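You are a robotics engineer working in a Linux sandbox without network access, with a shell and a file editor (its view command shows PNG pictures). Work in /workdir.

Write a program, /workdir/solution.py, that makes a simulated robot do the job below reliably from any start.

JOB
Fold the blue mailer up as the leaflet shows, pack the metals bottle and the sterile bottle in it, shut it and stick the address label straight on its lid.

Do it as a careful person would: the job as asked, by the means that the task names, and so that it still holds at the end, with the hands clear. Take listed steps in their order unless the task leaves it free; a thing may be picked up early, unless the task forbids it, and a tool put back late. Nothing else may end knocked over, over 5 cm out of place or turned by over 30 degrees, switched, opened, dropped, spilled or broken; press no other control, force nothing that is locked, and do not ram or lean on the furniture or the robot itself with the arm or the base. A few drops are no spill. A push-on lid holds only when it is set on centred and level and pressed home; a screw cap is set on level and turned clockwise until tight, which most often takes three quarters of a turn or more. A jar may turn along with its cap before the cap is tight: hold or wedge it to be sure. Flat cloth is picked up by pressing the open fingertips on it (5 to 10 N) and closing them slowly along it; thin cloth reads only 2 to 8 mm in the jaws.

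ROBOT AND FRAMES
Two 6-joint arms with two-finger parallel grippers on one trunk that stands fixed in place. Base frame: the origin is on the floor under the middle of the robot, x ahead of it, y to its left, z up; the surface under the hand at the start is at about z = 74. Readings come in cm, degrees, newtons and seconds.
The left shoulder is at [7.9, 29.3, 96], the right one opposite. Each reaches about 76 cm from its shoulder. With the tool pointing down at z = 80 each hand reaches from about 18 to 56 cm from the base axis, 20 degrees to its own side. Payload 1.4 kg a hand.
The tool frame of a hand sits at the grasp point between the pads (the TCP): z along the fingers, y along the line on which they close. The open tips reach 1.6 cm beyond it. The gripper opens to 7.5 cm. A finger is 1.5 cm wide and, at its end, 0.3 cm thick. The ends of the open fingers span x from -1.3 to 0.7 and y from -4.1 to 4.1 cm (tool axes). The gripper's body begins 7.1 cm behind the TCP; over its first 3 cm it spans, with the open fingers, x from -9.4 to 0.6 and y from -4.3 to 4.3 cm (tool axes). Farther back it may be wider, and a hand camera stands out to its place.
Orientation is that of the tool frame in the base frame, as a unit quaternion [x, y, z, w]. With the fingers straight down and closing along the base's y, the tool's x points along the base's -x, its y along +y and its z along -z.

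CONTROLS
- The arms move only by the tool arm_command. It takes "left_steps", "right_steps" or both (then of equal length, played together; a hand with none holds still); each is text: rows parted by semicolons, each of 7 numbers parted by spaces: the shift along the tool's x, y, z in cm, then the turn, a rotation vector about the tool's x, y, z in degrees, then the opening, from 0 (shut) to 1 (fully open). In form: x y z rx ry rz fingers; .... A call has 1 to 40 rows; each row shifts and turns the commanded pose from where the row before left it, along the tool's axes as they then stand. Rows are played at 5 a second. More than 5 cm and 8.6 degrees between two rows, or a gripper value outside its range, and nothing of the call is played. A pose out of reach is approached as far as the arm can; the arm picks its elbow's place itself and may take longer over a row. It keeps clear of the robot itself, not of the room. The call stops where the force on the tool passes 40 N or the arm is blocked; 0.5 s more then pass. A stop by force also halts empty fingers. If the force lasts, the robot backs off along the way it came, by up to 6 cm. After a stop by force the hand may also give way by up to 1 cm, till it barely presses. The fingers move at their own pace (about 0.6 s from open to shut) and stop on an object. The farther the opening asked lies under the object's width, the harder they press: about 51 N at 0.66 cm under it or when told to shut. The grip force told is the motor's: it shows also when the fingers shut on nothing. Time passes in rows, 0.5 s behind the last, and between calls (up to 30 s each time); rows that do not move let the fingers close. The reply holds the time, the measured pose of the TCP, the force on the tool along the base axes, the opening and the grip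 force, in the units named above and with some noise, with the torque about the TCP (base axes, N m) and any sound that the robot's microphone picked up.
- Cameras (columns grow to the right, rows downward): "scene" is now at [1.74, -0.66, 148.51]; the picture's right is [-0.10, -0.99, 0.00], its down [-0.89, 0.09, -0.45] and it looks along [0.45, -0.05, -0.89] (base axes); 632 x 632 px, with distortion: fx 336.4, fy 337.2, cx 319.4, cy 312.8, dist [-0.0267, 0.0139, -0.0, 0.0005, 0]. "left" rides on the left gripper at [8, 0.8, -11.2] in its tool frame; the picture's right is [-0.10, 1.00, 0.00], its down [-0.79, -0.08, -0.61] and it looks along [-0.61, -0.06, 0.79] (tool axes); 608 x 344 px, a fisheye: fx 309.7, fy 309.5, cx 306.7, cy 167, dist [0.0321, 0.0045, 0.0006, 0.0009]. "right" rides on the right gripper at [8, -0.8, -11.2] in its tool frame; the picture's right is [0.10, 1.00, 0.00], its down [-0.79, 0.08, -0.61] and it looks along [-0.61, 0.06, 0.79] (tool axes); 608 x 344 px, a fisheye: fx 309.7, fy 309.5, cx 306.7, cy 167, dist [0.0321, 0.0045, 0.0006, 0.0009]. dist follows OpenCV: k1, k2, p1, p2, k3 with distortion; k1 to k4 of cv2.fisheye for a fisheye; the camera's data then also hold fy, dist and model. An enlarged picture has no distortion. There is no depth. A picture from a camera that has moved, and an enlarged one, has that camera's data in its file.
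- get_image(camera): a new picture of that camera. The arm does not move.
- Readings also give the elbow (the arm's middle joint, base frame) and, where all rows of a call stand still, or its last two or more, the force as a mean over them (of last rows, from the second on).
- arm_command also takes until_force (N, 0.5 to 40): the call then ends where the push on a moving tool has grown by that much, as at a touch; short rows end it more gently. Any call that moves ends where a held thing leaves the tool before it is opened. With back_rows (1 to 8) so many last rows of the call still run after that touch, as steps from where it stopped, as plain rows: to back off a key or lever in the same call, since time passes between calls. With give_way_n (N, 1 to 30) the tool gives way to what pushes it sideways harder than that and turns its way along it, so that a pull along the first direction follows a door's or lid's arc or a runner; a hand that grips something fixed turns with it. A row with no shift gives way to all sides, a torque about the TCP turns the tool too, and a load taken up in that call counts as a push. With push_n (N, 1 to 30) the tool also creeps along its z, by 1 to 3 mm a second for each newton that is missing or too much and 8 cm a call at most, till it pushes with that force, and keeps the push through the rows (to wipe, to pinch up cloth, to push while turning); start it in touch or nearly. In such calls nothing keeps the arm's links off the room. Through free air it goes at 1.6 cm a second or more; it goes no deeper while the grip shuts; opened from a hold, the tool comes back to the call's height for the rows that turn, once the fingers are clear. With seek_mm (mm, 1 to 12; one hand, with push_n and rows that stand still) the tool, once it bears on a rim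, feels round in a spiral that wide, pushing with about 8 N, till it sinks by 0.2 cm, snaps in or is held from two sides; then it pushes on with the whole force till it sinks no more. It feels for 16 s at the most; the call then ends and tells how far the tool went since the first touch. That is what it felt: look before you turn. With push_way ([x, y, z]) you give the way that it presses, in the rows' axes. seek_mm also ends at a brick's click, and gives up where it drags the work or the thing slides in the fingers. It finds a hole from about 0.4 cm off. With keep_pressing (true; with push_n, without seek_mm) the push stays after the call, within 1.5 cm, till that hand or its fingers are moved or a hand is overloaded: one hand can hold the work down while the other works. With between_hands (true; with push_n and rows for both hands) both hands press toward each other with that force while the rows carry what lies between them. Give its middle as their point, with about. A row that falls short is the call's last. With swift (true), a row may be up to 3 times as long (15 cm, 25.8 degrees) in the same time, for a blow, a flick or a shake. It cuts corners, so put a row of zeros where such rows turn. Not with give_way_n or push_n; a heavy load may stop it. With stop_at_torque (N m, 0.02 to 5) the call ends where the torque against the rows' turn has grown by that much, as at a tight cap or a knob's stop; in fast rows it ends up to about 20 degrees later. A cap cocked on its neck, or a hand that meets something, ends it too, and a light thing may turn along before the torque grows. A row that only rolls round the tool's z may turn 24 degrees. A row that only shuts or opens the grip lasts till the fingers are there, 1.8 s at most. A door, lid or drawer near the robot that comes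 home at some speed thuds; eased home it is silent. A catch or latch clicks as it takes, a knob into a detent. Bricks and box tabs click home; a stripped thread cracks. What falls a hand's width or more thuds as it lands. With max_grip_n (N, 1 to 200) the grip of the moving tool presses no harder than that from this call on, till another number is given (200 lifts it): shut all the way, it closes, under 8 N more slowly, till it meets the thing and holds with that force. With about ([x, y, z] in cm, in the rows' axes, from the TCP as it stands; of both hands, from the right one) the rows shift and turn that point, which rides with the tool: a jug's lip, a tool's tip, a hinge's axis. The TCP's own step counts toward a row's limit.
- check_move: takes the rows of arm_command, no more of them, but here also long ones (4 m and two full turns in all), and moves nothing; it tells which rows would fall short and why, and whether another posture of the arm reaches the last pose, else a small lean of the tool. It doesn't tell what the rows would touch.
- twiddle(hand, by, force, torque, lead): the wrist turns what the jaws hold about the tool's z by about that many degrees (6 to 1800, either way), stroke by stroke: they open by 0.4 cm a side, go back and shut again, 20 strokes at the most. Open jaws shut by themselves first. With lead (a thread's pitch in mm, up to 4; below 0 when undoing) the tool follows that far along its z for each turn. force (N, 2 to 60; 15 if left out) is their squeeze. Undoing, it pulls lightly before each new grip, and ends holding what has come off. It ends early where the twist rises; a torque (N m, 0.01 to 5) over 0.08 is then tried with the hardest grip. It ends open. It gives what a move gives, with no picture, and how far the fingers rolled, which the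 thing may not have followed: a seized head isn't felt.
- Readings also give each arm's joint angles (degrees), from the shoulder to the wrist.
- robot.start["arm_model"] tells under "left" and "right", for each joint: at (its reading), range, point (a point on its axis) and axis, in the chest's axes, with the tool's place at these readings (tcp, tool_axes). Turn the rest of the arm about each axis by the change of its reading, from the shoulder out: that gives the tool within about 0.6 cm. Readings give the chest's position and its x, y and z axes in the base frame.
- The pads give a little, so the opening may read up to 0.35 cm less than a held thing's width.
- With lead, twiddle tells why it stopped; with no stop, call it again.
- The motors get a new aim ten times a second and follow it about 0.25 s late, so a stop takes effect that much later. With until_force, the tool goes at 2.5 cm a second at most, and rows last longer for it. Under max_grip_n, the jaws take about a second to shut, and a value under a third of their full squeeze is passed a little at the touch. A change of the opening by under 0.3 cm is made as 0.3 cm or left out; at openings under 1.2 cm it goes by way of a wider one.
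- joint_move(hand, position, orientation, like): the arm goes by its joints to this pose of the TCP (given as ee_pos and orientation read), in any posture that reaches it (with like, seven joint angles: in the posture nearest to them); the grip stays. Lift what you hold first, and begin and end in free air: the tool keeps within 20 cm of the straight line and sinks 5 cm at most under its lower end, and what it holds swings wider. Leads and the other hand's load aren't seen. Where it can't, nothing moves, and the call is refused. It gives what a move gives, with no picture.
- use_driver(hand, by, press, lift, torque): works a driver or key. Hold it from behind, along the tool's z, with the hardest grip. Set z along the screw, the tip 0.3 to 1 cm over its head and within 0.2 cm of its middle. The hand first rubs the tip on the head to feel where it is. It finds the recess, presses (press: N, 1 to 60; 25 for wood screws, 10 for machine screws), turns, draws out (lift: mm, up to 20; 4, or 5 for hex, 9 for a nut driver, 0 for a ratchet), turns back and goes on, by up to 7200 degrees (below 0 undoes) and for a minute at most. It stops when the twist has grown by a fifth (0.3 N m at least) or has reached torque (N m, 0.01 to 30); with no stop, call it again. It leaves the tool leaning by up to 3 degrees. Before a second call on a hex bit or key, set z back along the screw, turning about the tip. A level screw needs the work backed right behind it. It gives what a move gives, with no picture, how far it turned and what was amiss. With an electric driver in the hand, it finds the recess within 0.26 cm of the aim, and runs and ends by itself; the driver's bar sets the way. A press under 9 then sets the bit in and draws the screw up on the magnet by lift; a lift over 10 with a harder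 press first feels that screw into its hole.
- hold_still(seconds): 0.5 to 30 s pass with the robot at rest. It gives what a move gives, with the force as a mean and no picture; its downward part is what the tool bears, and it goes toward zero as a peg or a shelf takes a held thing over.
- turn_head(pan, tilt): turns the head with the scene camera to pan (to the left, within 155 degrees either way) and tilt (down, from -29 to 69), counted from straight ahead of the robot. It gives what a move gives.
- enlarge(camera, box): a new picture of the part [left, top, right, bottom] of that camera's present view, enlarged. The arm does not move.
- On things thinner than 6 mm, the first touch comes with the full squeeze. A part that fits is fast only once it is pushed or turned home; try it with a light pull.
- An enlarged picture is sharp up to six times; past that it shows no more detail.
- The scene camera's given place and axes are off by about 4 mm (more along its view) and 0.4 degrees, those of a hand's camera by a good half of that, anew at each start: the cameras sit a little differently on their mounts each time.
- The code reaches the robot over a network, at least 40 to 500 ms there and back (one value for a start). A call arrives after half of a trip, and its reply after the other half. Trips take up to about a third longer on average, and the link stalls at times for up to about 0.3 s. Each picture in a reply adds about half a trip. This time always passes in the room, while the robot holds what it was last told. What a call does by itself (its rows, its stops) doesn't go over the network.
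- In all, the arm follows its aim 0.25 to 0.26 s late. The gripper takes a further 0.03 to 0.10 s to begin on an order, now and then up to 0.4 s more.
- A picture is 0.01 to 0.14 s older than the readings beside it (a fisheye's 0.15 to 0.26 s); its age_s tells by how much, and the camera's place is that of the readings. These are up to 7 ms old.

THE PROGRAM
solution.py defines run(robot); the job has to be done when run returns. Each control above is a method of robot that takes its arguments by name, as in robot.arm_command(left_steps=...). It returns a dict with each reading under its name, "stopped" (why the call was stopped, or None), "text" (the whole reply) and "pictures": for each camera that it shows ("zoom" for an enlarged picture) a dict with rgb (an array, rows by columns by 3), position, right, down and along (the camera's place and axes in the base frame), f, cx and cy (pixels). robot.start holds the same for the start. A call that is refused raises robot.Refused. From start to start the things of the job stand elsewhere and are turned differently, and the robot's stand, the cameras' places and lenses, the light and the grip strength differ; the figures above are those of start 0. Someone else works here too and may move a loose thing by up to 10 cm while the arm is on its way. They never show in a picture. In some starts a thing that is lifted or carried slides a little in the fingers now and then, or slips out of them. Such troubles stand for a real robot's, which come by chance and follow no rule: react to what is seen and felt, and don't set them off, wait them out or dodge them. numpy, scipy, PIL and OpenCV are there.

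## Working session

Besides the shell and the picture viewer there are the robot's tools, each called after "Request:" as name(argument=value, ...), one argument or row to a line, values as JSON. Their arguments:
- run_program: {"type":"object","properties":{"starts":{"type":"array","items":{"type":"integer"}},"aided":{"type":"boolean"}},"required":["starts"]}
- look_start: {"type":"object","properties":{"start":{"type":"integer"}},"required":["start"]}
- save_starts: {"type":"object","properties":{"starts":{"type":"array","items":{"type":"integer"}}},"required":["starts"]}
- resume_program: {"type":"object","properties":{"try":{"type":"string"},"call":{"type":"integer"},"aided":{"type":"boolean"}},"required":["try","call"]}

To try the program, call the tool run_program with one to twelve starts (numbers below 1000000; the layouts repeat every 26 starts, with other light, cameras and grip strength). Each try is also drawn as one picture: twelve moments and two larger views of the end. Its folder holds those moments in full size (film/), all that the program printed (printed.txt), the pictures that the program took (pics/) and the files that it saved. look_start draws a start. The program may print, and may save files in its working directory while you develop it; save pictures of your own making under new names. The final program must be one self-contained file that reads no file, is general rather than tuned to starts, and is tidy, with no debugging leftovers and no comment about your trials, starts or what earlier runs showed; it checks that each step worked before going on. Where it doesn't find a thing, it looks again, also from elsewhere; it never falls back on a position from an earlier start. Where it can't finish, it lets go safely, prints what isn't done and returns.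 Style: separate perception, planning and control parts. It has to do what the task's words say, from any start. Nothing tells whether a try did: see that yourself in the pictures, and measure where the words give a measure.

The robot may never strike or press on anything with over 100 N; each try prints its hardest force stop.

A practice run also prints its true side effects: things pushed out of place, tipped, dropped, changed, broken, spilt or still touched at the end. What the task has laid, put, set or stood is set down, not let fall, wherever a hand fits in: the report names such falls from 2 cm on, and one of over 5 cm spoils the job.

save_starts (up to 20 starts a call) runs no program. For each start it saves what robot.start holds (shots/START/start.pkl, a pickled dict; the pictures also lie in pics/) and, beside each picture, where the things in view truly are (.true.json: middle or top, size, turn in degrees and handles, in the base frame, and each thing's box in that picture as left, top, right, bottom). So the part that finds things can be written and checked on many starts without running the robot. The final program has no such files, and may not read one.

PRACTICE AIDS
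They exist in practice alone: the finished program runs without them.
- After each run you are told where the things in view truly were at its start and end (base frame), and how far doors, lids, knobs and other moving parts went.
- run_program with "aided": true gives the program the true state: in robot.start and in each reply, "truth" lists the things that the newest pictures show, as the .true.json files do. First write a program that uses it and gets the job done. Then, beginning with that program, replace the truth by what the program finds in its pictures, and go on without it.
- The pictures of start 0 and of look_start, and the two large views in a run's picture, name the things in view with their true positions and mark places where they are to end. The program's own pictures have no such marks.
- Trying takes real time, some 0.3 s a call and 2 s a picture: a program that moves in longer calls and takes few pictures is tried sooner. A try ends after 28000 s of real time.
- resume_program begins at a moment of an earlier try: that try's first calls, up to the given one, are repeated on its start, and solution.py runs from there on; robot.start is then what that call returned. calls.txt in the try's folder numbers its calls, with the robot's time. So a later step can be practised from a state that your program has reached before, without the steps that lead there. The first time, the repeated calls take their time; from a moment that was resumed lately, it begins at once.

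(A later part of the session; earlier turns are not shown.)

```bash
cd /workdir && cat p/50_job.py p/45_scene.py
```

```text
# ======================================================================================================
# The job
# ======================================================================================================

BOTTLES = tuple(CAP_CHANNEL)
HEAD_TILT = 62
TUCK_REST = 60


def both(parts, value):
    return {f'{hand} {part}': value for hand in HANDS for part in parts}


class Job:
    """The steps in their order. Each is checked with the cameras, and tried again if it didn't work."""

    def __init__(self, body):
        self.body, self.scene = body, Scene(body)
        self.hands, self.bench = Hands(body, self.scene), self.scene.bench
        self.chains = {hand: arm.chain for hand, arm in body.arms.items()}

    @property
    def mailer(self):
        return self.scene.mailer

    @property
    def angles(self):
        return self.scene.mailer.angles

    def expect(self, angles):
        self.scene.mailer = self.mailer.folded(angles)

    def steps(self):
        return {'finding the things': self.survey,
                'laying the blank square': self.lay_out,
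                'checking the arms against the blank': self.calibrate,
                'raising the front and back walls': self.raise_walls,
                'turning the ears in': self.fold_ears,
                'rolling the side walls': self.roll_sides,
                'folding the wings and the tuck flap': self.fold_lid_flaps,
                'packing the bottles': self.pack,
                'shutting the lid': self.shut,
                'sticking the label on': self.stick_label}

    def run(self):
        left = self.steps()
        try:
            for name, step in self.steps().items():
                step()
                del left[name]
        except Trouble as trouble:
            print(f'Stopped because {trouble}. Not done: {", ".join(left)}.')
            self.hands.withdraw()
        with contextlib.suppress(Trouble):
            self.hands.park()

    # ---- What the steps share ----

    def insist(self, fault, work, look, done, passable=None, tries=4):
        """Works and looks till the work is done; after the last try a passable result will do."""
        for _ in range(tries):
            if done():
                return
            try:
                work()
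            except Trouble:
                self.hands.withdraw()
            look()
        if not (passable or done)():
            raise Trouble(fault)

    def look(self, ranges=None, guesses=({},)):
        self.hands.rest()
        if self.scene.look(ranges, guesses) < 0.85:
            self.hands.park()
            self.scene.mailer = self.scene.finder(self.body.overview()).search(self.mailer, 25, 60)
            if self.scene.look(ranges, guesses) < 0.7:
                raise Trouble('the mailer does not look as it should')

    def find(self, *names):
        """Looks for things; for those that aren't seen at once, again with the head turned and the arms elsewhere."""
        for out, pan in ((8, 0), (0, 14), (10, -14)):
            self.hands.park(out)
            view = self.body.turn_head(pan, HEAD_TILT)
            names = [name for name in names if not self.scene.find(view, name)]
            if not names:
                break
        if pan:
            self.body.turn_head(0, HEAD_TILT)
        if names:
            raise Trouble(f'the {names[0]} is not to be seen')

    def hand_for(self, thing):
        return 'left' if thing.origin[1] > self.mailer.origin[1] else 'right'

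    def set_aside(self, name, card):
        bottle, others = self.bench.bottles[name], self.bench.balls(name)
        balls = np.vstack([others, card_balls(self.mailer, 0.6)])
        hand = self.hand_for(bottle)
        plan = plan_carry(self.chains[hand], hand, bottle, spots_aside(hand, bottle, self.bench, others, card), ASIDE_LEANS, balls)
        if not plan:
            raise Trouble(f'the {name} is out of reach')
        self.hands.carry(name, plan)

    def clear_away(self, path, needs):
        """Sets aside the bottles that are in the way of the mailer on a path, or of the hands' aims."""
        card = np.vstack([pose.cloud()[::3] for pose in path])
        for name in [name for name, bottle in self.bench.bottles.items() if not is_inside(self.mailer, bottle)]:
            self.insist(f'the {name} is in the way', lambda: self.set_aside(name, card), lambda: self.find(name),
                        lambda: not in_the_way(self.chains, self.bench.bottles[name], card, needs), lambda: True, tries=2)

    def make_room(self, needs, hands=HANDS, from_edge=6.0):
        """Moves the mailer and the bottles as a step needs it, and gives the hand that suits the step best.

        Needs gives the aims of the step for a mailer and a leading hand.
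        """
        start = self.mailer
        square = start.moved(*start.origin[:2], FACING) if abs(wrap(start.yaw - FACING)) > 6 else start
        places = {hand: best_place(self.chains, square, self.bench, needs(square, hand), from_edge) for hand in hands}
        hand = min(hands, key=lambda each: places[each][1])
        goal = places[hand][0]
        path = straight_path(start, goal.world(MIDDLE), wrap(goal.yaw - start.yaw))
        self.clear_away(path, needs(goal, hand))
        if np.abs(goal.pose - start.pose).max() > 1:
            if self.angles['front'] > 65 and self.angles['lid'] < 75:
                self.hands.tow(towing_hand(self.chains, path, self.bench.balls()), path)
            else:
                self.hands.slide(sliding_stroke(path), path, 10)
            self.look()
        return hand

    # ---- Getting ready ----

    def survey(self):
        self.hands.park()
        self.scene.survey_bench(self.body.turn_head(0, HEAD_TILT))
        self.find('mailer', 'label', *BOTTLES)

    def lay_out(self):
        """Turns the blank's front wall to the robot, which takes a fingertip of each hand."""
        goal = best_place(self.chains, Mailer(40, 4, FACING), self.bench, {}, FRONT_ON_TABLE)[0]

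        def work():
            slip = np.clip(0.4 * wrap(FACING - self.mailer.yaw), -12, 12)
            path = turning_path(self.mailer, goal.moved(*goal.origin[:2], FACING + slip), self.bench)
            stroke = turning_stroke(self.chains, path, self.bench)
            self.clear_away(path, stroke)
            self.hands.slide(stroke, path, 9)

        def within(turn, shift):
            return lambda: abs(wrap(self.mailer.yaw - FACING)) < turn and np.linalg.norm(self.mailer.origin - goal.origin) < shift

        self.insist('the blank does not turn', work, self.look, within(7, 5), within(20, 12), tries=10)

    def calibrate(self):
        """Finds the head camera's error, and each arm's from its camera's pictures of the flat blank."""
        self.hands.park()
        self.scene.look()
        self.scene.calibrate_head()
        for hand in HANDS:
            misfits = []
            self.insist(f'the {hand} camera does not find the blank', lambda: misfits.append(self.hands.calibrate(hand)),
                        lambda: (self.hands.park(), self.scene.look()), lambda: min(misfits, default=9) < 1.0,
                        lambda: bool(misfits), tries=3)

    # ---- Folding ----

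    def prise(self, flap, creases, hands, tops, enough, least, from_edge=6.0):
        """Lifts a flat flap till its creases keep so much of a bend that a finger gets under it."""
        tops = itertools.chain(tops, itertools.repeat(tops[-1]))

        def work():
            top = next(tops)
            hand = self.make_room(lambda mailer, each: Prising(mailer, each, flap).needs(top), hands, from_edge)
            self.hands.prise(Prising(self.mailer, hand, flap), top)

        def lifted(angle):
            return lambda: sum(self.angles[name] for name in creases) >= angle

        self.insist(f'the {creases[0]} flap does not come up', work, lambda: self.look(dict.fromkeys(creases, (0, 36))),
                    lifted(enough), lifted(least), tries=6)

    def fold_wall(self, fold, enough, least, ear_angle=None):
        """Pushes the front or the back wall round; past upright its ears meet the side flaps and bend outward."""
        name, ears = fold.panel, [f'{fold.panel} ear']

        def work():
            hand = self.make_room(fold.needs)
            other, excess = OTHER[hand], 0.0
            if name == 'front' and self.angles[name] < 30:
                excess = self.hands.touch_off(hand, self.mailer.aim((SIDE[hand] * 5.5, -2, 0), attitude(hand, *fold.keys[0][3:]), 0), CARD)
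                self.hands.rest([hand])
            self.hands.pin({other: fold.pin(self.mailer, other)}, fold.force, OPEN_APPROACH)
            self.hands.push_round(fold, hand, excess)
            self.expect({name: max(rest_after(fold.keys[-1][0]), self.angles[name])} | (both(ears, ear_angle) if ear_angle else {}))
            self.hands.rest([hand])
            self.hands.unpin([other], OPEN_APPROACH)

        ranges = {name: (0, 110)} | both(ears, (-60, 30)) | ({'lid': (-18, 30)} | both(['wing'], (-18, 42)) if name == 'back' else {})
        self.insist(f'the {name} wall does not stay up', work, lambda: self.look(ranges),
                    lambda: self.angles[name] >= enough, lambda: self.angles[name] >= least)

    def raise_walls(self):
        self.prise('front', ['front'], HANDS, (25, 37), 13, 9, FRONT_ON_TABLE)
        if self.angles['back'] + self.angles['base'] < 14:
            hand = self.make_room(lambda mailer, each: {each: Prising(mailer, each, 'back ear').needs(34)[each]
                                                        + Prising(mailer, each, 'back').needs(49)[each]})
            self.prise('back ear', [f'{hand} back ear'], [hand], (36, 42), 9, 6)
            self.prise('back', ['back', 'base'], [hand], (49,), 14, 10)
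        self.fold_wall(BACK_UP, 38, 30)
        self.fold_wall(FRONT_OVER, 83, 76, -36)
        self.fold_wall(BACK_OVER, 83, 76, -25)

    def fold_ears(self):
        for hand in HANDS:
            self.fold_ears_of(hand)

    def fold_ears_of(self, hand):
        other, ears = OTHER[hand], {fold.name(hand): fold for fold in (BACK_EAR, FRONT_EAR)}

        def below(angle):
            return [name for name in ears if self.angles[name] < angle]

        def needs(mailer, _):
            return {hand: [aim for name in below(72) for aim in ears[name].needs(mailer, hand)[hand]], other: [base_pin(mailer, other)]}

        def work():
            self.make_room(needs, [hand])
            self.hands.pin({other: base_pin(self.mailer, other)}, 24)
            for name in below(72):
                self.hands.push_round(ears[name], hand)
                self.expect({name: 82})
            self.hands.unpin([other])

        ranges = dict.fromkeys(ears, (-30, 102)) | dict.fromkeys(('front', 'back'), (70, 100))
        self.insist(f'the {hand} ears do not stay in', work, lambda: self.look(ranges), lambda: not below(72), lambda: not below(55))

    def roll_sides(self):
        """A wing that is bent forward only lets the side flap pass while the back wall still leans back."""
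        for hand in sorted(HANDS, key=lambda hand: -self.angles[f'{hand} wing']):
            self.roll_side(hand)

    def roll_side(self, hand):
        """A side wall is locked when both its tabs have clicked and it stays upright."""
        creases = [f'{hand} {part}' for part in ('inner', 'top', 'outer')]
        locked, sprung, flat = (dict(zip(creases, angles)) for angles in ((90, 90, 90), (70, 30, 50), (0, 0, 0)))
        locked |= dict.fromkeys(('front', 'back', f'{hand} front ear', f'{hand} back ear'), 90)

        def clicked():
            return self.body.clicks >= 2

        def upright():
            return self.angles[creases[2]] > 80

        def work():
            self.make_room(lambda mailer, _: SideWall(mailer, hand).needs(), [hand])
            wall = SideWall(self.mailer, hand)
            self.body.clicks *= upright()
            self.hands.raise_side(wall)
            self.hands.lock_side(wall, clicked)

        def look():
            self.look({creases[2]: (0, 96)}, [locked, sprung, flat])
            if upright() and clicked():
                self.expect(locked)
            elif self.angles[creases[2]] > 30:
                self.expect(dict(zip(creases, (60, 40))))

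        self.insist(f'the {hand} wall does not lock', work, look, lambda: clicked() and upright(), tries=5)
        self.scene.locked |= set(locked)

    def fold_lid_flaps(self):
        wings = {hand: f'{hand} wing' for hand in HANDS}

        def work():
            hand = self.make_room(lid_flap_needs)
            other, hands = OTHER[hand], self.hands
            flat = self.angles[wings[other]] < 30
            if flat:
                hands.hold_lid(other)
            else:
                hands.pin({hand: base_pin(self.mailer, hand, 2, 0)}, 20)
                hands.pinch_wing(other)
                hands.unpin([hand])
            if self.angles['tuck'] < 50:
                hands.push_round(TUCK, hand)
                self.expect({'tuck': TUCK_REST})
            hands.pinch_wing(hand)
            if flat:
                hands.let_go_of_lid(other)
                hands.pinch_wing(other)
            for each in (other, hand):
                hands.let_go_of_wing(each)
            self.expect(both(['wing'], 103))

        def folded(wing):
            return lambda: min(self.angles[name] for name in wings.values()) >= wing and self.angles['tuck'] >= 50

        self.insist("the lid's flaps do not stay in", work, self.look_at_lid, folded(85), folded(75), tries=3)

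    def look_at_lid(self):
        """The picture tells only whether the tuck flap is folded, and not how far."""
        self.look({'lid': (-18, 78)} | both(['wing'], (-30, 110)), [{'tuck': TUCK_REST}, {'tuck': 5}])
        if self.angles['tuck'] > 30:
            self.expect({'tuck': TUCK_REST})

    # ---- Packing, shutting and labelling ----

    def pack(self):
        self.find(*BOTTLES)
        hands = {self.hand_for(bottle) for bottle in self.bench.bottles.values()}

        def needs(mailer, hand):
            return {each: aims + packing_needs(mailer, each) * (each in hands) for each, aims in Shutting(mailer, hand).needs().items()}

        self.make_room(needs)
        for name in sorted(BOTTLES, key=lambda name: np.linalg.norm(self.bench.bottles[name].origin - self.mailer.origin)):
            self.insist(f'the {name} is not in the mailer', lambda: self.pack_bottle(name), lambda: (self.find(*BOTTLES), self.scene.look({'lid': (-18, 30)})),
                        lambda: is_inside(self.mailer, self.bench.bottles[name]), tries=5)
        self.bench.bottles.clear()

    def pack_bottle(self, name):
        bottle, others = self.bench.bottles[name], self.bench.loose(name)
        hand = self.hand_for(bottle)
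        slot = max((-SIDE[hand] * SLOT, SIDE[hand] * SLOT), key=lambda u: min(6, distance([self.mailer.world((u, 0, 1.5))], others)))
        plan = plan_carry(self.chains[hand], hand, bottle, spots_inside(self.mailer, hand, slot), PACKING_LEANS,
                          np.vstack([self.bench.balls(name), card_balls(self.mailer, 0.6)]))
        if plan:
            self.hands.carry(name, plan)
        else:
            self.set_aside(name, self.mailer.cloud())

    def shut(self):
        shut = {'lid': 90, 'tuck': 90} | both(['wing'], 92)

        def work():
            hand = self.make_room(lambda mailer, each: Shutting(mailer, each).needs())
            self.hands.shut(Shutting(self.mailer, hand))
            self.expect(shut)

        def look():
            self.look({}, [shut])
            if not self.scene.is_shut():
                self.expect({'lid': 45})
                self.look_at_lid()

        self.insist('the lid does not stay shut', work, look, lambda: self.angles['lid'] >= 85)

    def stick_label(self):
        self.find('label')
        hand, taken = self.hand_for(self.bench.feeder), []
        laying = LabelGrip(hand, label_grip(self.chains[hand], hand, self.bench.feeder).heading, 22)

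        def take():
            self.make_room(lambda mailer, _: laying_needs(mailer, laying), [hand])
            self.hands.take_label(label_grip(self.chains[hand], hand, self.bench.feeder))
            self.hands.travel(hand, laying.laying(label_place(self.mailer))[0])
            if not self.scene.label_near(self.bench.feeder, FEEDER_TOP):
                taken.append(hand)

        self.insist('the label does not come off its feeder', take, lambda: taken or (self.find('label'), self.look()), lambda: taken)
        if self.scene.has_moved():
            self.look()
        self.hands.lay_label(laying)
        self.hands.rest([hand])
        self.hands.rub_label(OTHER[hand])
        self.look()
        label = self.scene.label_near(label_place(self.mailer), LID_TOP)
        if not label or abs(wrap(label.yaw - self.mailer.yaw)) > 8:
            raise Trouble('the label is not seen straight on the lid')


def run(robot):
    Job(Body(robot)).run()


class Scene:
    """What the cameras have told of the mailer and of the things round it."""

    def __init__(self, body):
        self.body, self.mailer, self.bench = body, Mailer(42, 0, FACING), Bench()
        self.other_blue, self.locked = np.zeros((0, 3)), set()

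    def finder(self, view):
        return MailerFinder(view, self.other_blue)

    def close_up(self):
        cloud = self.mailer.cloud()
        return self.body.zoom((cloud.min(0) + cloud.max(0)) / 2, 27)

    def look(self, ranges=None, guesses=({},)):
        """Brings the mailer up to date; ranges gives the angles that creases may have, and guesses their likely ones."""
        finder, guesses = self.finder(self.close_up()), [self.mailer.folded(angles) for angles in guesses]
        if 5 < self.mailer.angles['base'] + self.mailer.angles['back'] < 35:
            guesses = [guess.resting_on(name) for guess in guesses for name in ('base', 'back')]
        self.mailer, overlap = max((finder.fit(guess, ranges or {}, self.locked) for guess in guesses), key=lambda fit: fit[1])
        return overlap

    def is_shut(self):
        return lid_is_down(self.close_up(), self.mailer)

    def label_near(self, guess, height, slope=0.0):
        return fit_label(self.body.zoom(guess.world(height * Z), 12), guess, height, slope)

    def has_moved(self):
        return self.finder(self.close_up()).stray(self.mailer) > 0.1

    def check_unmoved(self):
        if self.has_moved():
            raise Trouble('the mailer is no longer where it was')

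    def find(self, view, name):
        """Looks for a thing in a wide view, and then closely at each place where it may be; tells whether it was found."""
        if name == 'mailer':
            self.mailer = self.finder(view).search(self.mailer, 35, 180)
            return self.look() > 0.85
        if name == 'label':
            fits = (self.label_near(guess, FEEDER_TOP) for guess in spot_labels(view, self.bench.edge))
        else:
            fits = (fit_bottle(self.body.zoom(guess.origin, 12), name, guess) for guess in spot_bottles(view, name))
        found = next(filter(None, itertools.islice(fits, 3)), None)
        if found and name == 'label':
            self.bench.feeder = found
        elif found:
            self.bench.bottles[name] = found
        return bool(found)

    def survey_bench(self, view):
        self.bench.edge = table_edge(view)
        self.bench.leaflet, self.other_blue = find_leaflet(view)

    def calibrate_head(self):
        view = self.close_up()
        self.body.head_error = fit_head(view, self.mailer)
        view.pose = view.corrected(self.body.head_error)
        self.mailer = self.finder(view).refine(self.mailer, {})
```

```bash
cd /workdir && cat p/40_control.py dev.py
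```

```text
# ======================================================================================================
# Control
# ======================================================================================================

class Stopped(Trouble):
    """The robot stopped a move; the hands that moved no longer press."""


class Arm:
    """One arm: where it truly is, where it is aimed, and the commands that take it there.

    The joints are soft and stick, so each is commanded beyond its goal by its dead band, in the way that it
    moves, and further by the angle that makes the wanted push. The dead band grows with the joint's load.
    """

    BAND_PER_LOAD = np.array([.12, .12, .12, .5, .8, .8])
    TRIM_LIMIT = np.array([1.2, 1.5, 1.5, 5, 5, 3])

    def __init__(self, start, hand):
        self.hand, self.chain, self.errors = hand, Chain(start, hand), Errors()
        self.bands = {1: np.array([.45, .1, .12, .5, .65, .75]), -1: -np.array([.45, .48, .4, .7, .88, .82])}
        self.lessons = {1: np.ones(6), -1: np.ones(6)}
        self.sense, self.travel, self.band, self.trim, self.torque = np.zeros((5, 6))
        self.read(start)
        self.command, self.goal, self.sent = self.q.copy(), self.q.copy(), self.reading
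        self.aim = self.actual.but(gap=min(JAW, self.gap))

    def read(self, reply):
        def value(name):
            return reply[f'{self.hand}_{name}']

        self.reading = np.array(value('ee_pos')), Rotation.from_quat(value('orientation')).as_matrix()
        self.q = self.chain.solve(*self.reading, np.array(value('joint angles'))[Chain.USED])[0]
        self.gap, self.grip, self.force = value('opening'), value('finger_force'), np.array(value('wrist_force'))

    def slack(self, q, sense):
        return self.errors.slack(self.chain.load(q) - self.torque, sense)

    @property
    def actual(self):
        p, r = self.chain.pose(self.q + self.slack(self.q, self.sense))
        return Aim(p + TIP * r[:, 2] + self.errors.base, r, self.gap)

    def believe(self, errors):
        self.errors = errors
        self.aim = self.actual.but(gap=self.aim.gap)
        self.goal = self.q.copy()

    def commands(self, way):
        """The pose to command for each aim of a way."""
        poses, turned_at = [], self.goal if self.trim.any() else self.q
        self.travel = np.zeros(6)
        for aim in way:
            _, axes, jac = self.chain.jacobian(self.goal)
            self.torque = jac.T @ np.r_[aim.push, aim.twist + np.cross(TIP * axes[:, 2], aim.push)] / 100
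            slack = self.slack(self.goal, self.sense / 2)
            self.goal = self.chain.solve(aim.tcp - self.errors.base, aim.axes, self.goal + slack)[0] - slack
            step = self.goal - turned_at
            moves = np.abs(step) > 0.06
            sense = np.where(moves, np.sign(step), self.sense)
            self.travel = self.travel * (sense == self.sense) + np.abs(step) * moves
            self.sense, turned_at = sense, np.where(moves, self.goal, turned_at)
            self.band = (self.bands[1] * (sense > 0) + self.bands[-1] * (sense < 0)
                         + sense * self.BAND_PER_LOAD * np.abs(self.chain.load(self.goal) - self.torque))
            lead = self.band - self.errors.backlash * sense / 2 + self.trim + np.degrees(self.torque / Chain.STIFFNESS)
            command = self.goal + lead / max(1, np.linalg.norm(jac[:3] @ np.radians(lead)) / Chain.MOST_LEAD)
            self.command = np.clip(command, self.chain.limits[:, 0] + 0.3, self.chain.limits[:, 1] - 0.3)
            poses.append((*self.chain.pose(self.command), aim.gap))
        self.aim = way[-1]
        return poses

    def learn_bands(self, q_before):
        """After a move through free air, the lag of each joint that moved is its dead band."""
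        moved = (self.travel > 0.8) & (np.abs(self.q - q_before) > 0.5)
        for sense, band in self.bands.items():
            taught = moved & (self.sense == sense)
            self.lessons[sense] = np.minimum(self.lessons[sense] + taught, 8)
            band += np.clip(self.command - self.q - self.band, -0.6, 0.6) * taught / self.lessons[sense]

    def take_up_lag(self, gain=0.8):
        """Adds what the joints lag behind their goal to the commands that follow."""
        lag = self.goal - self.errors.backlash * self.sense / 2 - self.q
        self.trim = np.clip(self.trim + gain * lag, -self.TRIM_LIMIT, self.TRIM_LIMIT)

    def lost_track(self):
        return np.abs(self.command - self.q - self.band).max() > 3.0

    def way(self, aims, speed, turn, rows):
        """One aim a row from the present aim through the given ones, easing out at the end."""
        way, last = [self.aim], self.aim
        for aim in aims:
            aim = within_reach(self.chain, aim.with_gap(last.gap) if aim.gap is None else aim)
            count = rows or int(np.ceil(max(np.linalg.norm(aim.tcp - last.tcp) / speed,
                                            np.linalg.norm(rotvec_of(last.axes.T @ aim.axes)) / turn,
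                                            np.linalg.norm(aim.push - last.push) / 4, 1) - 1e-6))
            way += [last.toward(aim, (i + 1) / count) for i in range(count)]
            last = aim
        before = Aim(way[-2].tip, way[-2].axes, last.gap, last.push, last.twist)
        size = max(np.linalg.norm(last.tcp - before.tcp) / 0.35, np.linalg.norm(rotvec_of(before.axes.T @ last.axes)))
        parts = (.5, .8, .93) if size > 3 else (.6, .88) if size > 1.5 else ()
        return way[1:-1] + [before.toward(last, part) for part in parts] + [last]


class Body:
    """The robot's two arms and cameras."""

    FULL_GRIP = 200

    def __init__(self, robot):
        self.robot = robot
        self.arms = {hand: Arm(robot.start, hand) for hand in HANDS}
        self.reply = robot.start
        self.head_error = np.zeros(6)
        self.head_picture = None
        self.clicks = 0

    def call(self, control, **arguments):
        self.reply = getattr(self.robot, control)(**arguments)
        self.clicks += sum(line.count('click') for line in self.reply['text'].splitlines() if line.startswith('heard'))
        if 'left_ee_pos' in self.reply:
            for arm in self.arms.values():
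                arm.read(self.reply)
        return self.reply

    def turn_head(self, pan, tilt):
        self.call('turn_head', pan=pan, tilt=tilt)
        return self.overview()

    def overview(self):
        self.head_picture = self.call('get_image', camera='scene')['pictures']['scene']
        return View(self.head_picture, self.head_error)

    def zoom(self, centre, half):
        """An enlarged picture of the head camera that shows so many cm to each side of a point."""
        whole = View(self.head_picture, self.head_error)
        size = np.array(whole.rgb.shape[1::-1])
        side = min(size.min(), int(2 * half * whole.focal[0] / ((centre - whole.pose[0]) @ whole.pose[1][:, 2])))
        corner = np.clip(whole.project(centre) - side / 2, 0, size - side).astype(int)
        reply = self.call('enlarge', camera='scene', box=[*corner.tolist(), *(corner + side).tolist()])
        return View(reply['pictures']['zoom'], self.head_error)

    def hand_view(self, hand):
        """A picture of a hand's camera, placed where the arm's errors say that it truly is."""
        self.call('hold_still', seconds=0.5)
        view, arm = View(self.call('get_image', camera=hand)['pictures'][hand]), self.arms[hand]
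        view.pose = Sighting(view, arm).camera(arm.errors)
        return view

    def move(self, aims, speed=2.0, turn=5.0, rows=None, grip=FULL_GRIP, free=False, trimmed=False, holding=False):
        """Takes each hand through its aims; speed and turn are per row."""
        before = {hand: self.arms[hand].q.copy() for hand in aims}
        for hand in aims:
            self.arms[hand].trim *= trimmed
        poses = {hand: self.arms[hand].commands(self.arms[hand].way(way if isinstance(way, list) else [way],
                                                                    speed, turn, rows))
                 for hand, way in aims.items()}
        self._play(poses, grip, holding)
        if free:
            for hand in aims:
                arm = self.arms[hand]
                if arm.lost_track():
                    self.reset(hand)
                else:
                    arm.learn_bands(before[hand])

    def follow(self, hand, aims, lead=2, **options):
        """Takes a hand along aims against a load, never aiming far ahead of where it has got to.

        Gives the number of the aim that was reached.
        """
        arm, reached, aimed = self.arms[hand], 0, -1
        tips = np.array([aim.tip for aim in aims])
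        for _ in range(len(aims) // lead + 6):
            aimed, first = min(max(aimed, reached + lead), len(aims) - 1), max(aimed, reached - 1) + 1
            self.move({hand: aims[min(first, aimed):aimed + 1]}, trimmed=True, **options)
            reached = int(np.linalg.norm(tips - arm.actual.tip, axis=1).argmin())
            if reached == len(aims) - 1:
                break
            if reached > aimed + 2:
                arm.trim *= 0
            else:
                arm.take_up_lag()
        return reached

    def reset(self, hand):
        """Commands the arm's present pose outright, so that the robot's aim is known again."""
        arm = self.arms[hand]
        pose = arm.reading
        try:
            self.call('joint_move', hand=hand, position=pose[0].tolist(),
                      orientation=Rotation.from_matrix(pose[1]).as_quat().tolist())
        except self.robot.Refused:
            pose = arm.chain.pose(arm.q + arm.band)
        arm.sent, arm.command = pose, arm.chain.solve(*pose, arm.q)[0]
        arm.believe(arm.errors)

    def _in_step(self, poses):
        """The hands' poses as lists of equal length, with steps that are too long divided."""
        rows, last = {hand: [] for hand in poses}, {hand: self.arms[hand].sent for hand in poses}
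        for i in range(max(map(len, poses.values()))):
            goal = {hand: way[min(i, len(way) - 1)] for hand, way in poses.items()}
            turn = {hand: rotvec_of(last[hand][1].T @ goal[hand][1]) for hand in poses}
            count = 1 + int(max(max(np.linalg.norm(goal[hand][0] - last[hand][0]) / 4.8,
                                    np.linalg.norm(turn[hand]) / 8.3) for hand in poses))
            for hand in poses:
                (p, r), (end, _, gap) = last[hand][:2], goal[hand]
                rows[hand] += [(p + (end - p) * k / count, r @ turn_of(turn[hand] * k / count), gap)
                               for k in range(1, count + 1)]
            last = goal
        return rows

    def _play(self, poses, grip, holding):
        """Plays the poses. The robot also stops where mere card slips out of the jaws; from there the move goes on."""
        while any(poses.values()):
            rows, steps = self._in_step(poses), {}
            for hand, way in rows.items():
                arm, text = self.arms[hand], []
                for p, r, gap in way[:40]:
                    at, axes = arm.sent
                    numbers = [*axes.T @ (p - at), *rotvec_of(axes.T @ r), np.clip(gap / JAW, 0, 1)]
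                    text.append(' '.join(f'{number:.4f}' for number in numbers))
                    arm.sent = p, r
                steps[hand + '_steps'] = ';'.join(text)
            stopped, played = self.call('arm_command', max_grip_n=grip, **steps)['stopped'], 40
            if stopped and (holding or 'left the tool' not in stopped):
                self._take_stop(rows)
                raise Stopped(stopped)
            if stopped:
                played = min(int(stopped.split()[3]), len(way) - 1)
                rows |= {hand: [(*arm.sent, arm.aim.gap)] * len(way) for hand, arm in self.arms.items() if hand not in rows}
                for arm in self.arms.values():
                    arm.sent = arm.reading
            poses = {hand: way[played:] for hand, way in rows.items()}

    def _take_stop(self, moved):
        """After a stop both arms are aimed where they are; a hand that held the work down presses again."""
        pushes = {hand: arm.aim.push for hand, arm in self.arms.items() if hand not in moved}
        for arm in self.arms.values():
            arm.sent, arm.command = arm.reading, arm.q.copy()
            arm.believe(arm.errors)
        for hand, push in pushes.items():
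            if push.any():
                self.move({hand: self.arms[hand].aim.but(push=push)})


# ---- dev harness ----
import re,pickle,json,time,traceback
np.set_printoptions(precision=1,suppress=True,linewidth=190)
NAMES={'front wall':'front','back wall':'back','lid':'lid','tuck flap':'tuck'}
for _h in HANDS: NAMES|={_h+' front ear':_h+' front ear',_h+' back ear':_h+' back ear',_h+' outer wall':_h+' outer',_h+' wall top':_h+' top',_h+' inner wall':_h+' inner',_h+' lid wing':_h+' wing'}
ab=lambda k:''.join(w[0] for w in k.split()).upper() if ' ' in k else k
LOG=[]
def log(*a):
    LOG.append(' '.join(map(str,a)))
    with open('log.txt','a') as f: f.write(LOG[-1]+'\n')
    if LOUD: print(LOG[-1])
LOUD=False; DETAIL=(); LIMIT=9999
class Limit(BaseException): pass
class DevBody(Body):
    chk=False; joints=False; snap=(); split=0; n0=0
    def __init__(s,robot,n=0):
        Body.__init__(s,robot); s.truth={}; s.n=n; s.note(robot.start)
    def note(s,r):
        for t in r.get('truth',[]): t['n']=s.n; s.truth[t['name'].replace('blue mailer ','')]=t
        T=s.truth
        if T.get('blue mailer',{}).get('n')!=s.n and all(T.get(k,{}).get('n')==s.n and T[k]['now']>80 for k in ('left wall top','right wall top')):
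            l,r=(np.array(T[k]['centre']) for k in ('left wall top','right wall top')); T['blue mailer']=dict(centre=((l+r)/2).round(1).tolist(),yaw=round(np.degrees(np.arctan2(*(r-l)[1::-1]))),tilt=0,n=s.n)
    def call(s,c,**a):
        if s.n>=s.n0+LIMIT: raise Limit
        if c=='arm_command' and s.split and any(f.name in DETAIL for f in traceback.extract_stack()):
            R={k:v.split(';') for k,v in a.items() if k.endswith('steps')}; n=len(next(iter(R.values())))
            if n>s.split+2:
                r=s.call(c,**(a|{k:';'.join(v[:s.split]) for k,v in R.items()}))
                if r['stopped']: return r
                r=s.call(c,**(a|{k:';'.join(v[s.split:]) for k,v in R.items()}))
                if r['stopped']: w=r['stopped'].split(); w[3]=str(int(w[3])+s.split); r['stopped']=' '.join(w)
                return r
        if c=='arm_command' and s.chk:
            t=s.robot.check_move(**{k:v for k,v in a.items() if k.endswith('steps')})['text']; s.n+=1
            if 'fall short' in t: log('  SHORT',s.n,re.sub(r'row [\d, ]+ \(','(',t)[:150])
        s.n+=1; r=Body.call(s,c,**a); s.note(r)
        if r.get('stopped'): log('  STOP',s.n,r['stopped'][:110])
        h=[l for l in r.get('text','').split('\n') if l.startswith('heard')]
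        if h: log('  SOUND',s.n,h[0][:100])
        if c=='arm_command' and any(f.name in DETAIL for f in traceback.extract_stack()):
            s.job.note()
            for k in s.snap:
                cv2.imwrite('snap%04d_%s.png'%(s.n,k),s.robot.get_image(camera=k)['pictures'][k]['rgb'][:,:,::-1])
            s.n+=len(s.snap)
            if s.joints:
                for h,m in s.arms.items():
                    if h+'_steps' in a: log('       aim',s.job.mailer.local(m.aim.tip).round(1),'push',m.aim.push@s.job.mailer.axes,'q',m.q.round(),'lag',m.goal-m.q,'trim',m.trim,'off %.1f %.0f'%(np.linalg.norm(m.sent[0]-m.reading[0]),np.linalg.norm(rotvec_of(m.sent[1].T@m.reading[1]))),a[h+'_steps'].count(';')+1)
        return r
    def reset(s,h):
        a=s.arms[h]; log('  RESET',s.n,h,(a.command-a.q-a.band).round(1)); Body.reset(s,h)
    def true(s):
        m=s.truth.get('blue mailer')
        return m and Mailer(*m['centre'][:2],m['yaw'],{NAMES[k]:t['now'] for k,t in s.truth.items() if k in NAMES})
_look=Scene.look
def dev_look(s,ranges=None,guesses=({},)):
    g=s.mailer; ov=_look(s,ranges,guesses); b=s.body; T=b.true(); m=s.mailer; T=T and (T.resting_on('back') if m.angles['base']>3 else T); ranges=ranges or {}
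    stale={NAMES[k] for k,t in b.truth.items() if k in NAMES and t['n']!=b.n}
    pickle.dump(dict(pic={k:v for k,v in b.reply['pictures']['zoom'].items()},he=b.head_error,ob=s.other_blue,guess=(*g.origin[:2],g.yaw,g.angles),ranges=ranges,guesses=guesses,true=T and (*T.origin[:2],T.yaw,T.angles),stale=stale),open('look%04d.pkl'%b.n,'wb'))
    if T: log(' look#%d (%.1f %.1f %.0f)d%s%+.0f ov%.2f'%(b.n,*m.origin[:2],wrap(m.yaw),(m.origin-T.origin)[:2].round(1),wrap(m.yaw-T.yaw),ov),' '.join('%s=%.0f%s%s'%(ab(k),T.angles[k],'?'*(k in stale),'(%.0f)'%m.angles[k] if abs(m.angles[k]-T.angles[k])>4 else '') for k in PANELS if abs(m.angles[k]-T.angles[k])>8 and k not in stale or (k in ranges and max(abs(T.angles[k]),abs(m.angles[k]))>1.5)))
    else: log(' look#%d (%.1f %.1f %.0f) ov%.2f'%(b.n,*m.origin[:2],wrap(m.yaw),ov),' '.join('%s=%.0f'%(ab(k),m.angles[k]) for k in ranges))
    b.job.save(); return ov
Scene.look=dev_look
_stray=MailerFinder.stray
def dev_stray(s,m):
    r=_stray(s,m)
    if r>.03: log('  stray %.2f'%r)
    return r
MailerFinder.stray=dev_stray
_find=Scene.find
def dev_find(s,view,name):
    ok=_find(s,view,name)
    if name!='mailer':
        f=s.bench.feeder if name=='label' else s.bench.bottles.get(name); t=s.body.truth.get('address label' if name=='label' else name)
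        log(' find#%d'%s.body.n,name[:7],f.pose.round() if ok else 'NOT FOUND',*(('d',f.origin[:2]-t['centre'][:2],round(wrap(f.yaw-t['yaw']))) if ok and t else ()))
        s.body.job.save()
    return ok
Scene.find=dev_find
_near=Scene.label_near
def dev_near(s,g,h,slope=0.):
    f=_near(s,g,h,slope); t=s.body.truth.get('address label'); T=s.body.true()
    log(' label#%d'%s.body.n,'exp',g.pose,round(h,1),'seen',f and f.pose,*(('true',t['centre'],t['yaw'],t.get('tilt'),'?'*(t['n']!=s.body.n),'on box',T.local(t['centre']),round(wrap(t['yaw']-T.yaw))) if t and T else ())); return f
Scene.label_near=dev_near
_shut=Scene.is_shut
def dev_shut(s):
    r=_shut(s); log(' is_shut',r); return r
Scene.is_shut=dev_shut
def _traced(cls,name,show):
    f=getattr(cls,name)
    def g(s,*a,**k):
        n=s.body.n
        try: r=f(s,*a,**k)
        except Trouble as e: log('  !%s#%d-%d: %s'%(name,n,s.body.n,str(e)[:80])); raise
        if show: log(' %s#%d-%d'%(name,n,s.body.n),show(s,r,*a))
        return r
    setattr(cls,name,g)
for _n,_f in dict(calibrate=lambda s,r,h:'%s %.2f %s %s'%(h,r,s.arms[h].errors.offset,s.arms[h].errors.base),slide=lambda s,r,st,p,f:'%d/%d -> %s'%(len(next(iter(st.values()))),len(p),s.scene.mailer.pose.round()),
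    tow=lambda s,r,h,p:'%s -> %s'%(h,p[-1].pose.round()),prise=lambda s,r,p,t:'%s %d'%(p.hand,t),push_round=lambda s,r,f,h,e=0:'%s %s %.1f'%(h,f.panel,e),raise_side=None,lock_side=lambda s,r,w,c:'%s clicks %d'%(w.hand,s.body.clicks),
    carry=lambda s,r,n,p:'%s %s %s -> %s'%(n[:7],p.hand,p.grip,p.goal.pose.round()),shut=lambda s,r,p:p.hand,pin=None,pinch_wing=None,hold_lid=None,take_label=lambda s,r,g:(g.heading,g.pitch),lay_label=None,touch_off=None).items(): _traced(Hands,_n,_f)
for _n in ('set_aside','make_room'): _traced(Job,_n,None)
_route=Surroundings.route
def dev_route(s,a,b,wanted=2.5):
    r,lack=_route(s,a,b,wanted); c=s.clearance(b)
    if lack>.3 or c<.3: log('  LACK',s.hand,round(lack,1),b.tip.round(),round(s.clearance(a),1),round(c,1))
    return r,lack
Surroundings.route=dev_route
class DevJob(Job):
    on=()
    def __init__(s,b): Job.__init__(s,b); b.job=s
    def save(s):
        b=s.body; m=s.mailer; B=s.bench
        json.dump(dict(E={h:a.errors.values.tolist() for h,a in b.arms.items()},bands={h:[a.bands[1].tolist(),a.bands[-1].tolist()] for h,a in b.arms.items()},he=b.head_error.tolist(),m=[*m.origin[:2],m.yaw,m.angles],
            edge=B.edge,ob=s.scene.other_blue.round(1).tolist(),leaflet=B.leaflet.tolist(),feeder=B.feeder and B.feeder.pose.tolist(),bottles={k:v.pose.tolist() for k,v in B.bottles.items()},gap={h:a.aim.gap for h,a in b.arms.items()},n=b.n),open('state%04d.json'%b.n,'w'),default=float)
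    def load(s,S):
        b=s.body; B=s.bench; b.head_error=np.array(S['he']); s.scene.mailer=Mailer(*S['m'])
        for h in HANDS:
            if s.angles[h+' outer']>80:
                L=['front','back']+[h+' '+k for k in ('outer','top','inner','front ear','back ear')]; s.expect(dict.fromkeys(L,90)); s.scene.locked|=set(L)
        B.edge=S['edge']; B.leaflet=np.reshape(S['leaflet'],(-1,3)); B.feeder=S['feeder'] and Frame(*S['feeder']); B.bottles={k:Frame(*v) for k,v in S['bottles'].items()}
        for h,a in b.arms.items(): a.believe(Errors(S['E'][h])); a.bands={1:np.array(S['bands'][h][0]),-1:np.array(S['bands'][h][1])}; Body.reset(b,h)
        v=b.turn_head(0,62); s.scene.other_blue=np.reshape(S['ob'],(-1,3)) if 'ob' in S else find_leaflet(View(b.head_picture))[1]
    def note(s,t=''):
        m=s.mailer; b=s.body; T=b.true(); st=[f.name for f in traceback.extract_stack() if f.name in DETAIL]
        log('   %d'%b.n,t,*['%s%s%.1f/%.0f <%.0f F%s'%(h[0].upper(),m.local(a.actual.tip).round(1),a.gap,a.grip,np.degrees(np.arctan2(-SIDE[h]*(a.actual.axes[:,2]@m.axes[:,0]),-a.actual.axes[2,2])),(a.force@m.axes).round(0)) for h,a in b.arms.items() if a.actual.tip[2]<90],
            *(['|',m.local(T.origin)[:2].round(1),round(wrap(T.yaw-m.yaw)),*['%s=%.0f%s'%(ab(NAMES[k]),t['now'],'?'*(t['n']!=b.n)) for k,t in sorted(b.truth.items()) if k in NAMES and abs(t['now'])>1.5 and any(o in NAMES[k] for o in s.on)]] if T else []))
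    def play(s,first=0,last=99):
        for i,(name,step) in enumerate(s.steps().items()):
            if first<=i<=last:
                t0=time.process_time(); n=s.body.n; log('==',i,name)
                try: step()
                except Trouble as e: print('GAVE UP',i,name,'#%d'%s.body.n,e); log('GAVE UP',e); s.hands.withdraw(); break
                except Exception: print(traceback.format_exc()[-900:]); break
                s.save(); log('   done #%d t%.0f cpu%.0f'%(s.body.n,s.body.reply.get('time',0),time.process_time()-t0))
        else: print('THROUGH #%d'%s.body.n)
def begin(robot,S=None):
    j=DevJob(DevBody(robot,S['n'] if S else 0))
    if S: j.load(S)
    return j
```

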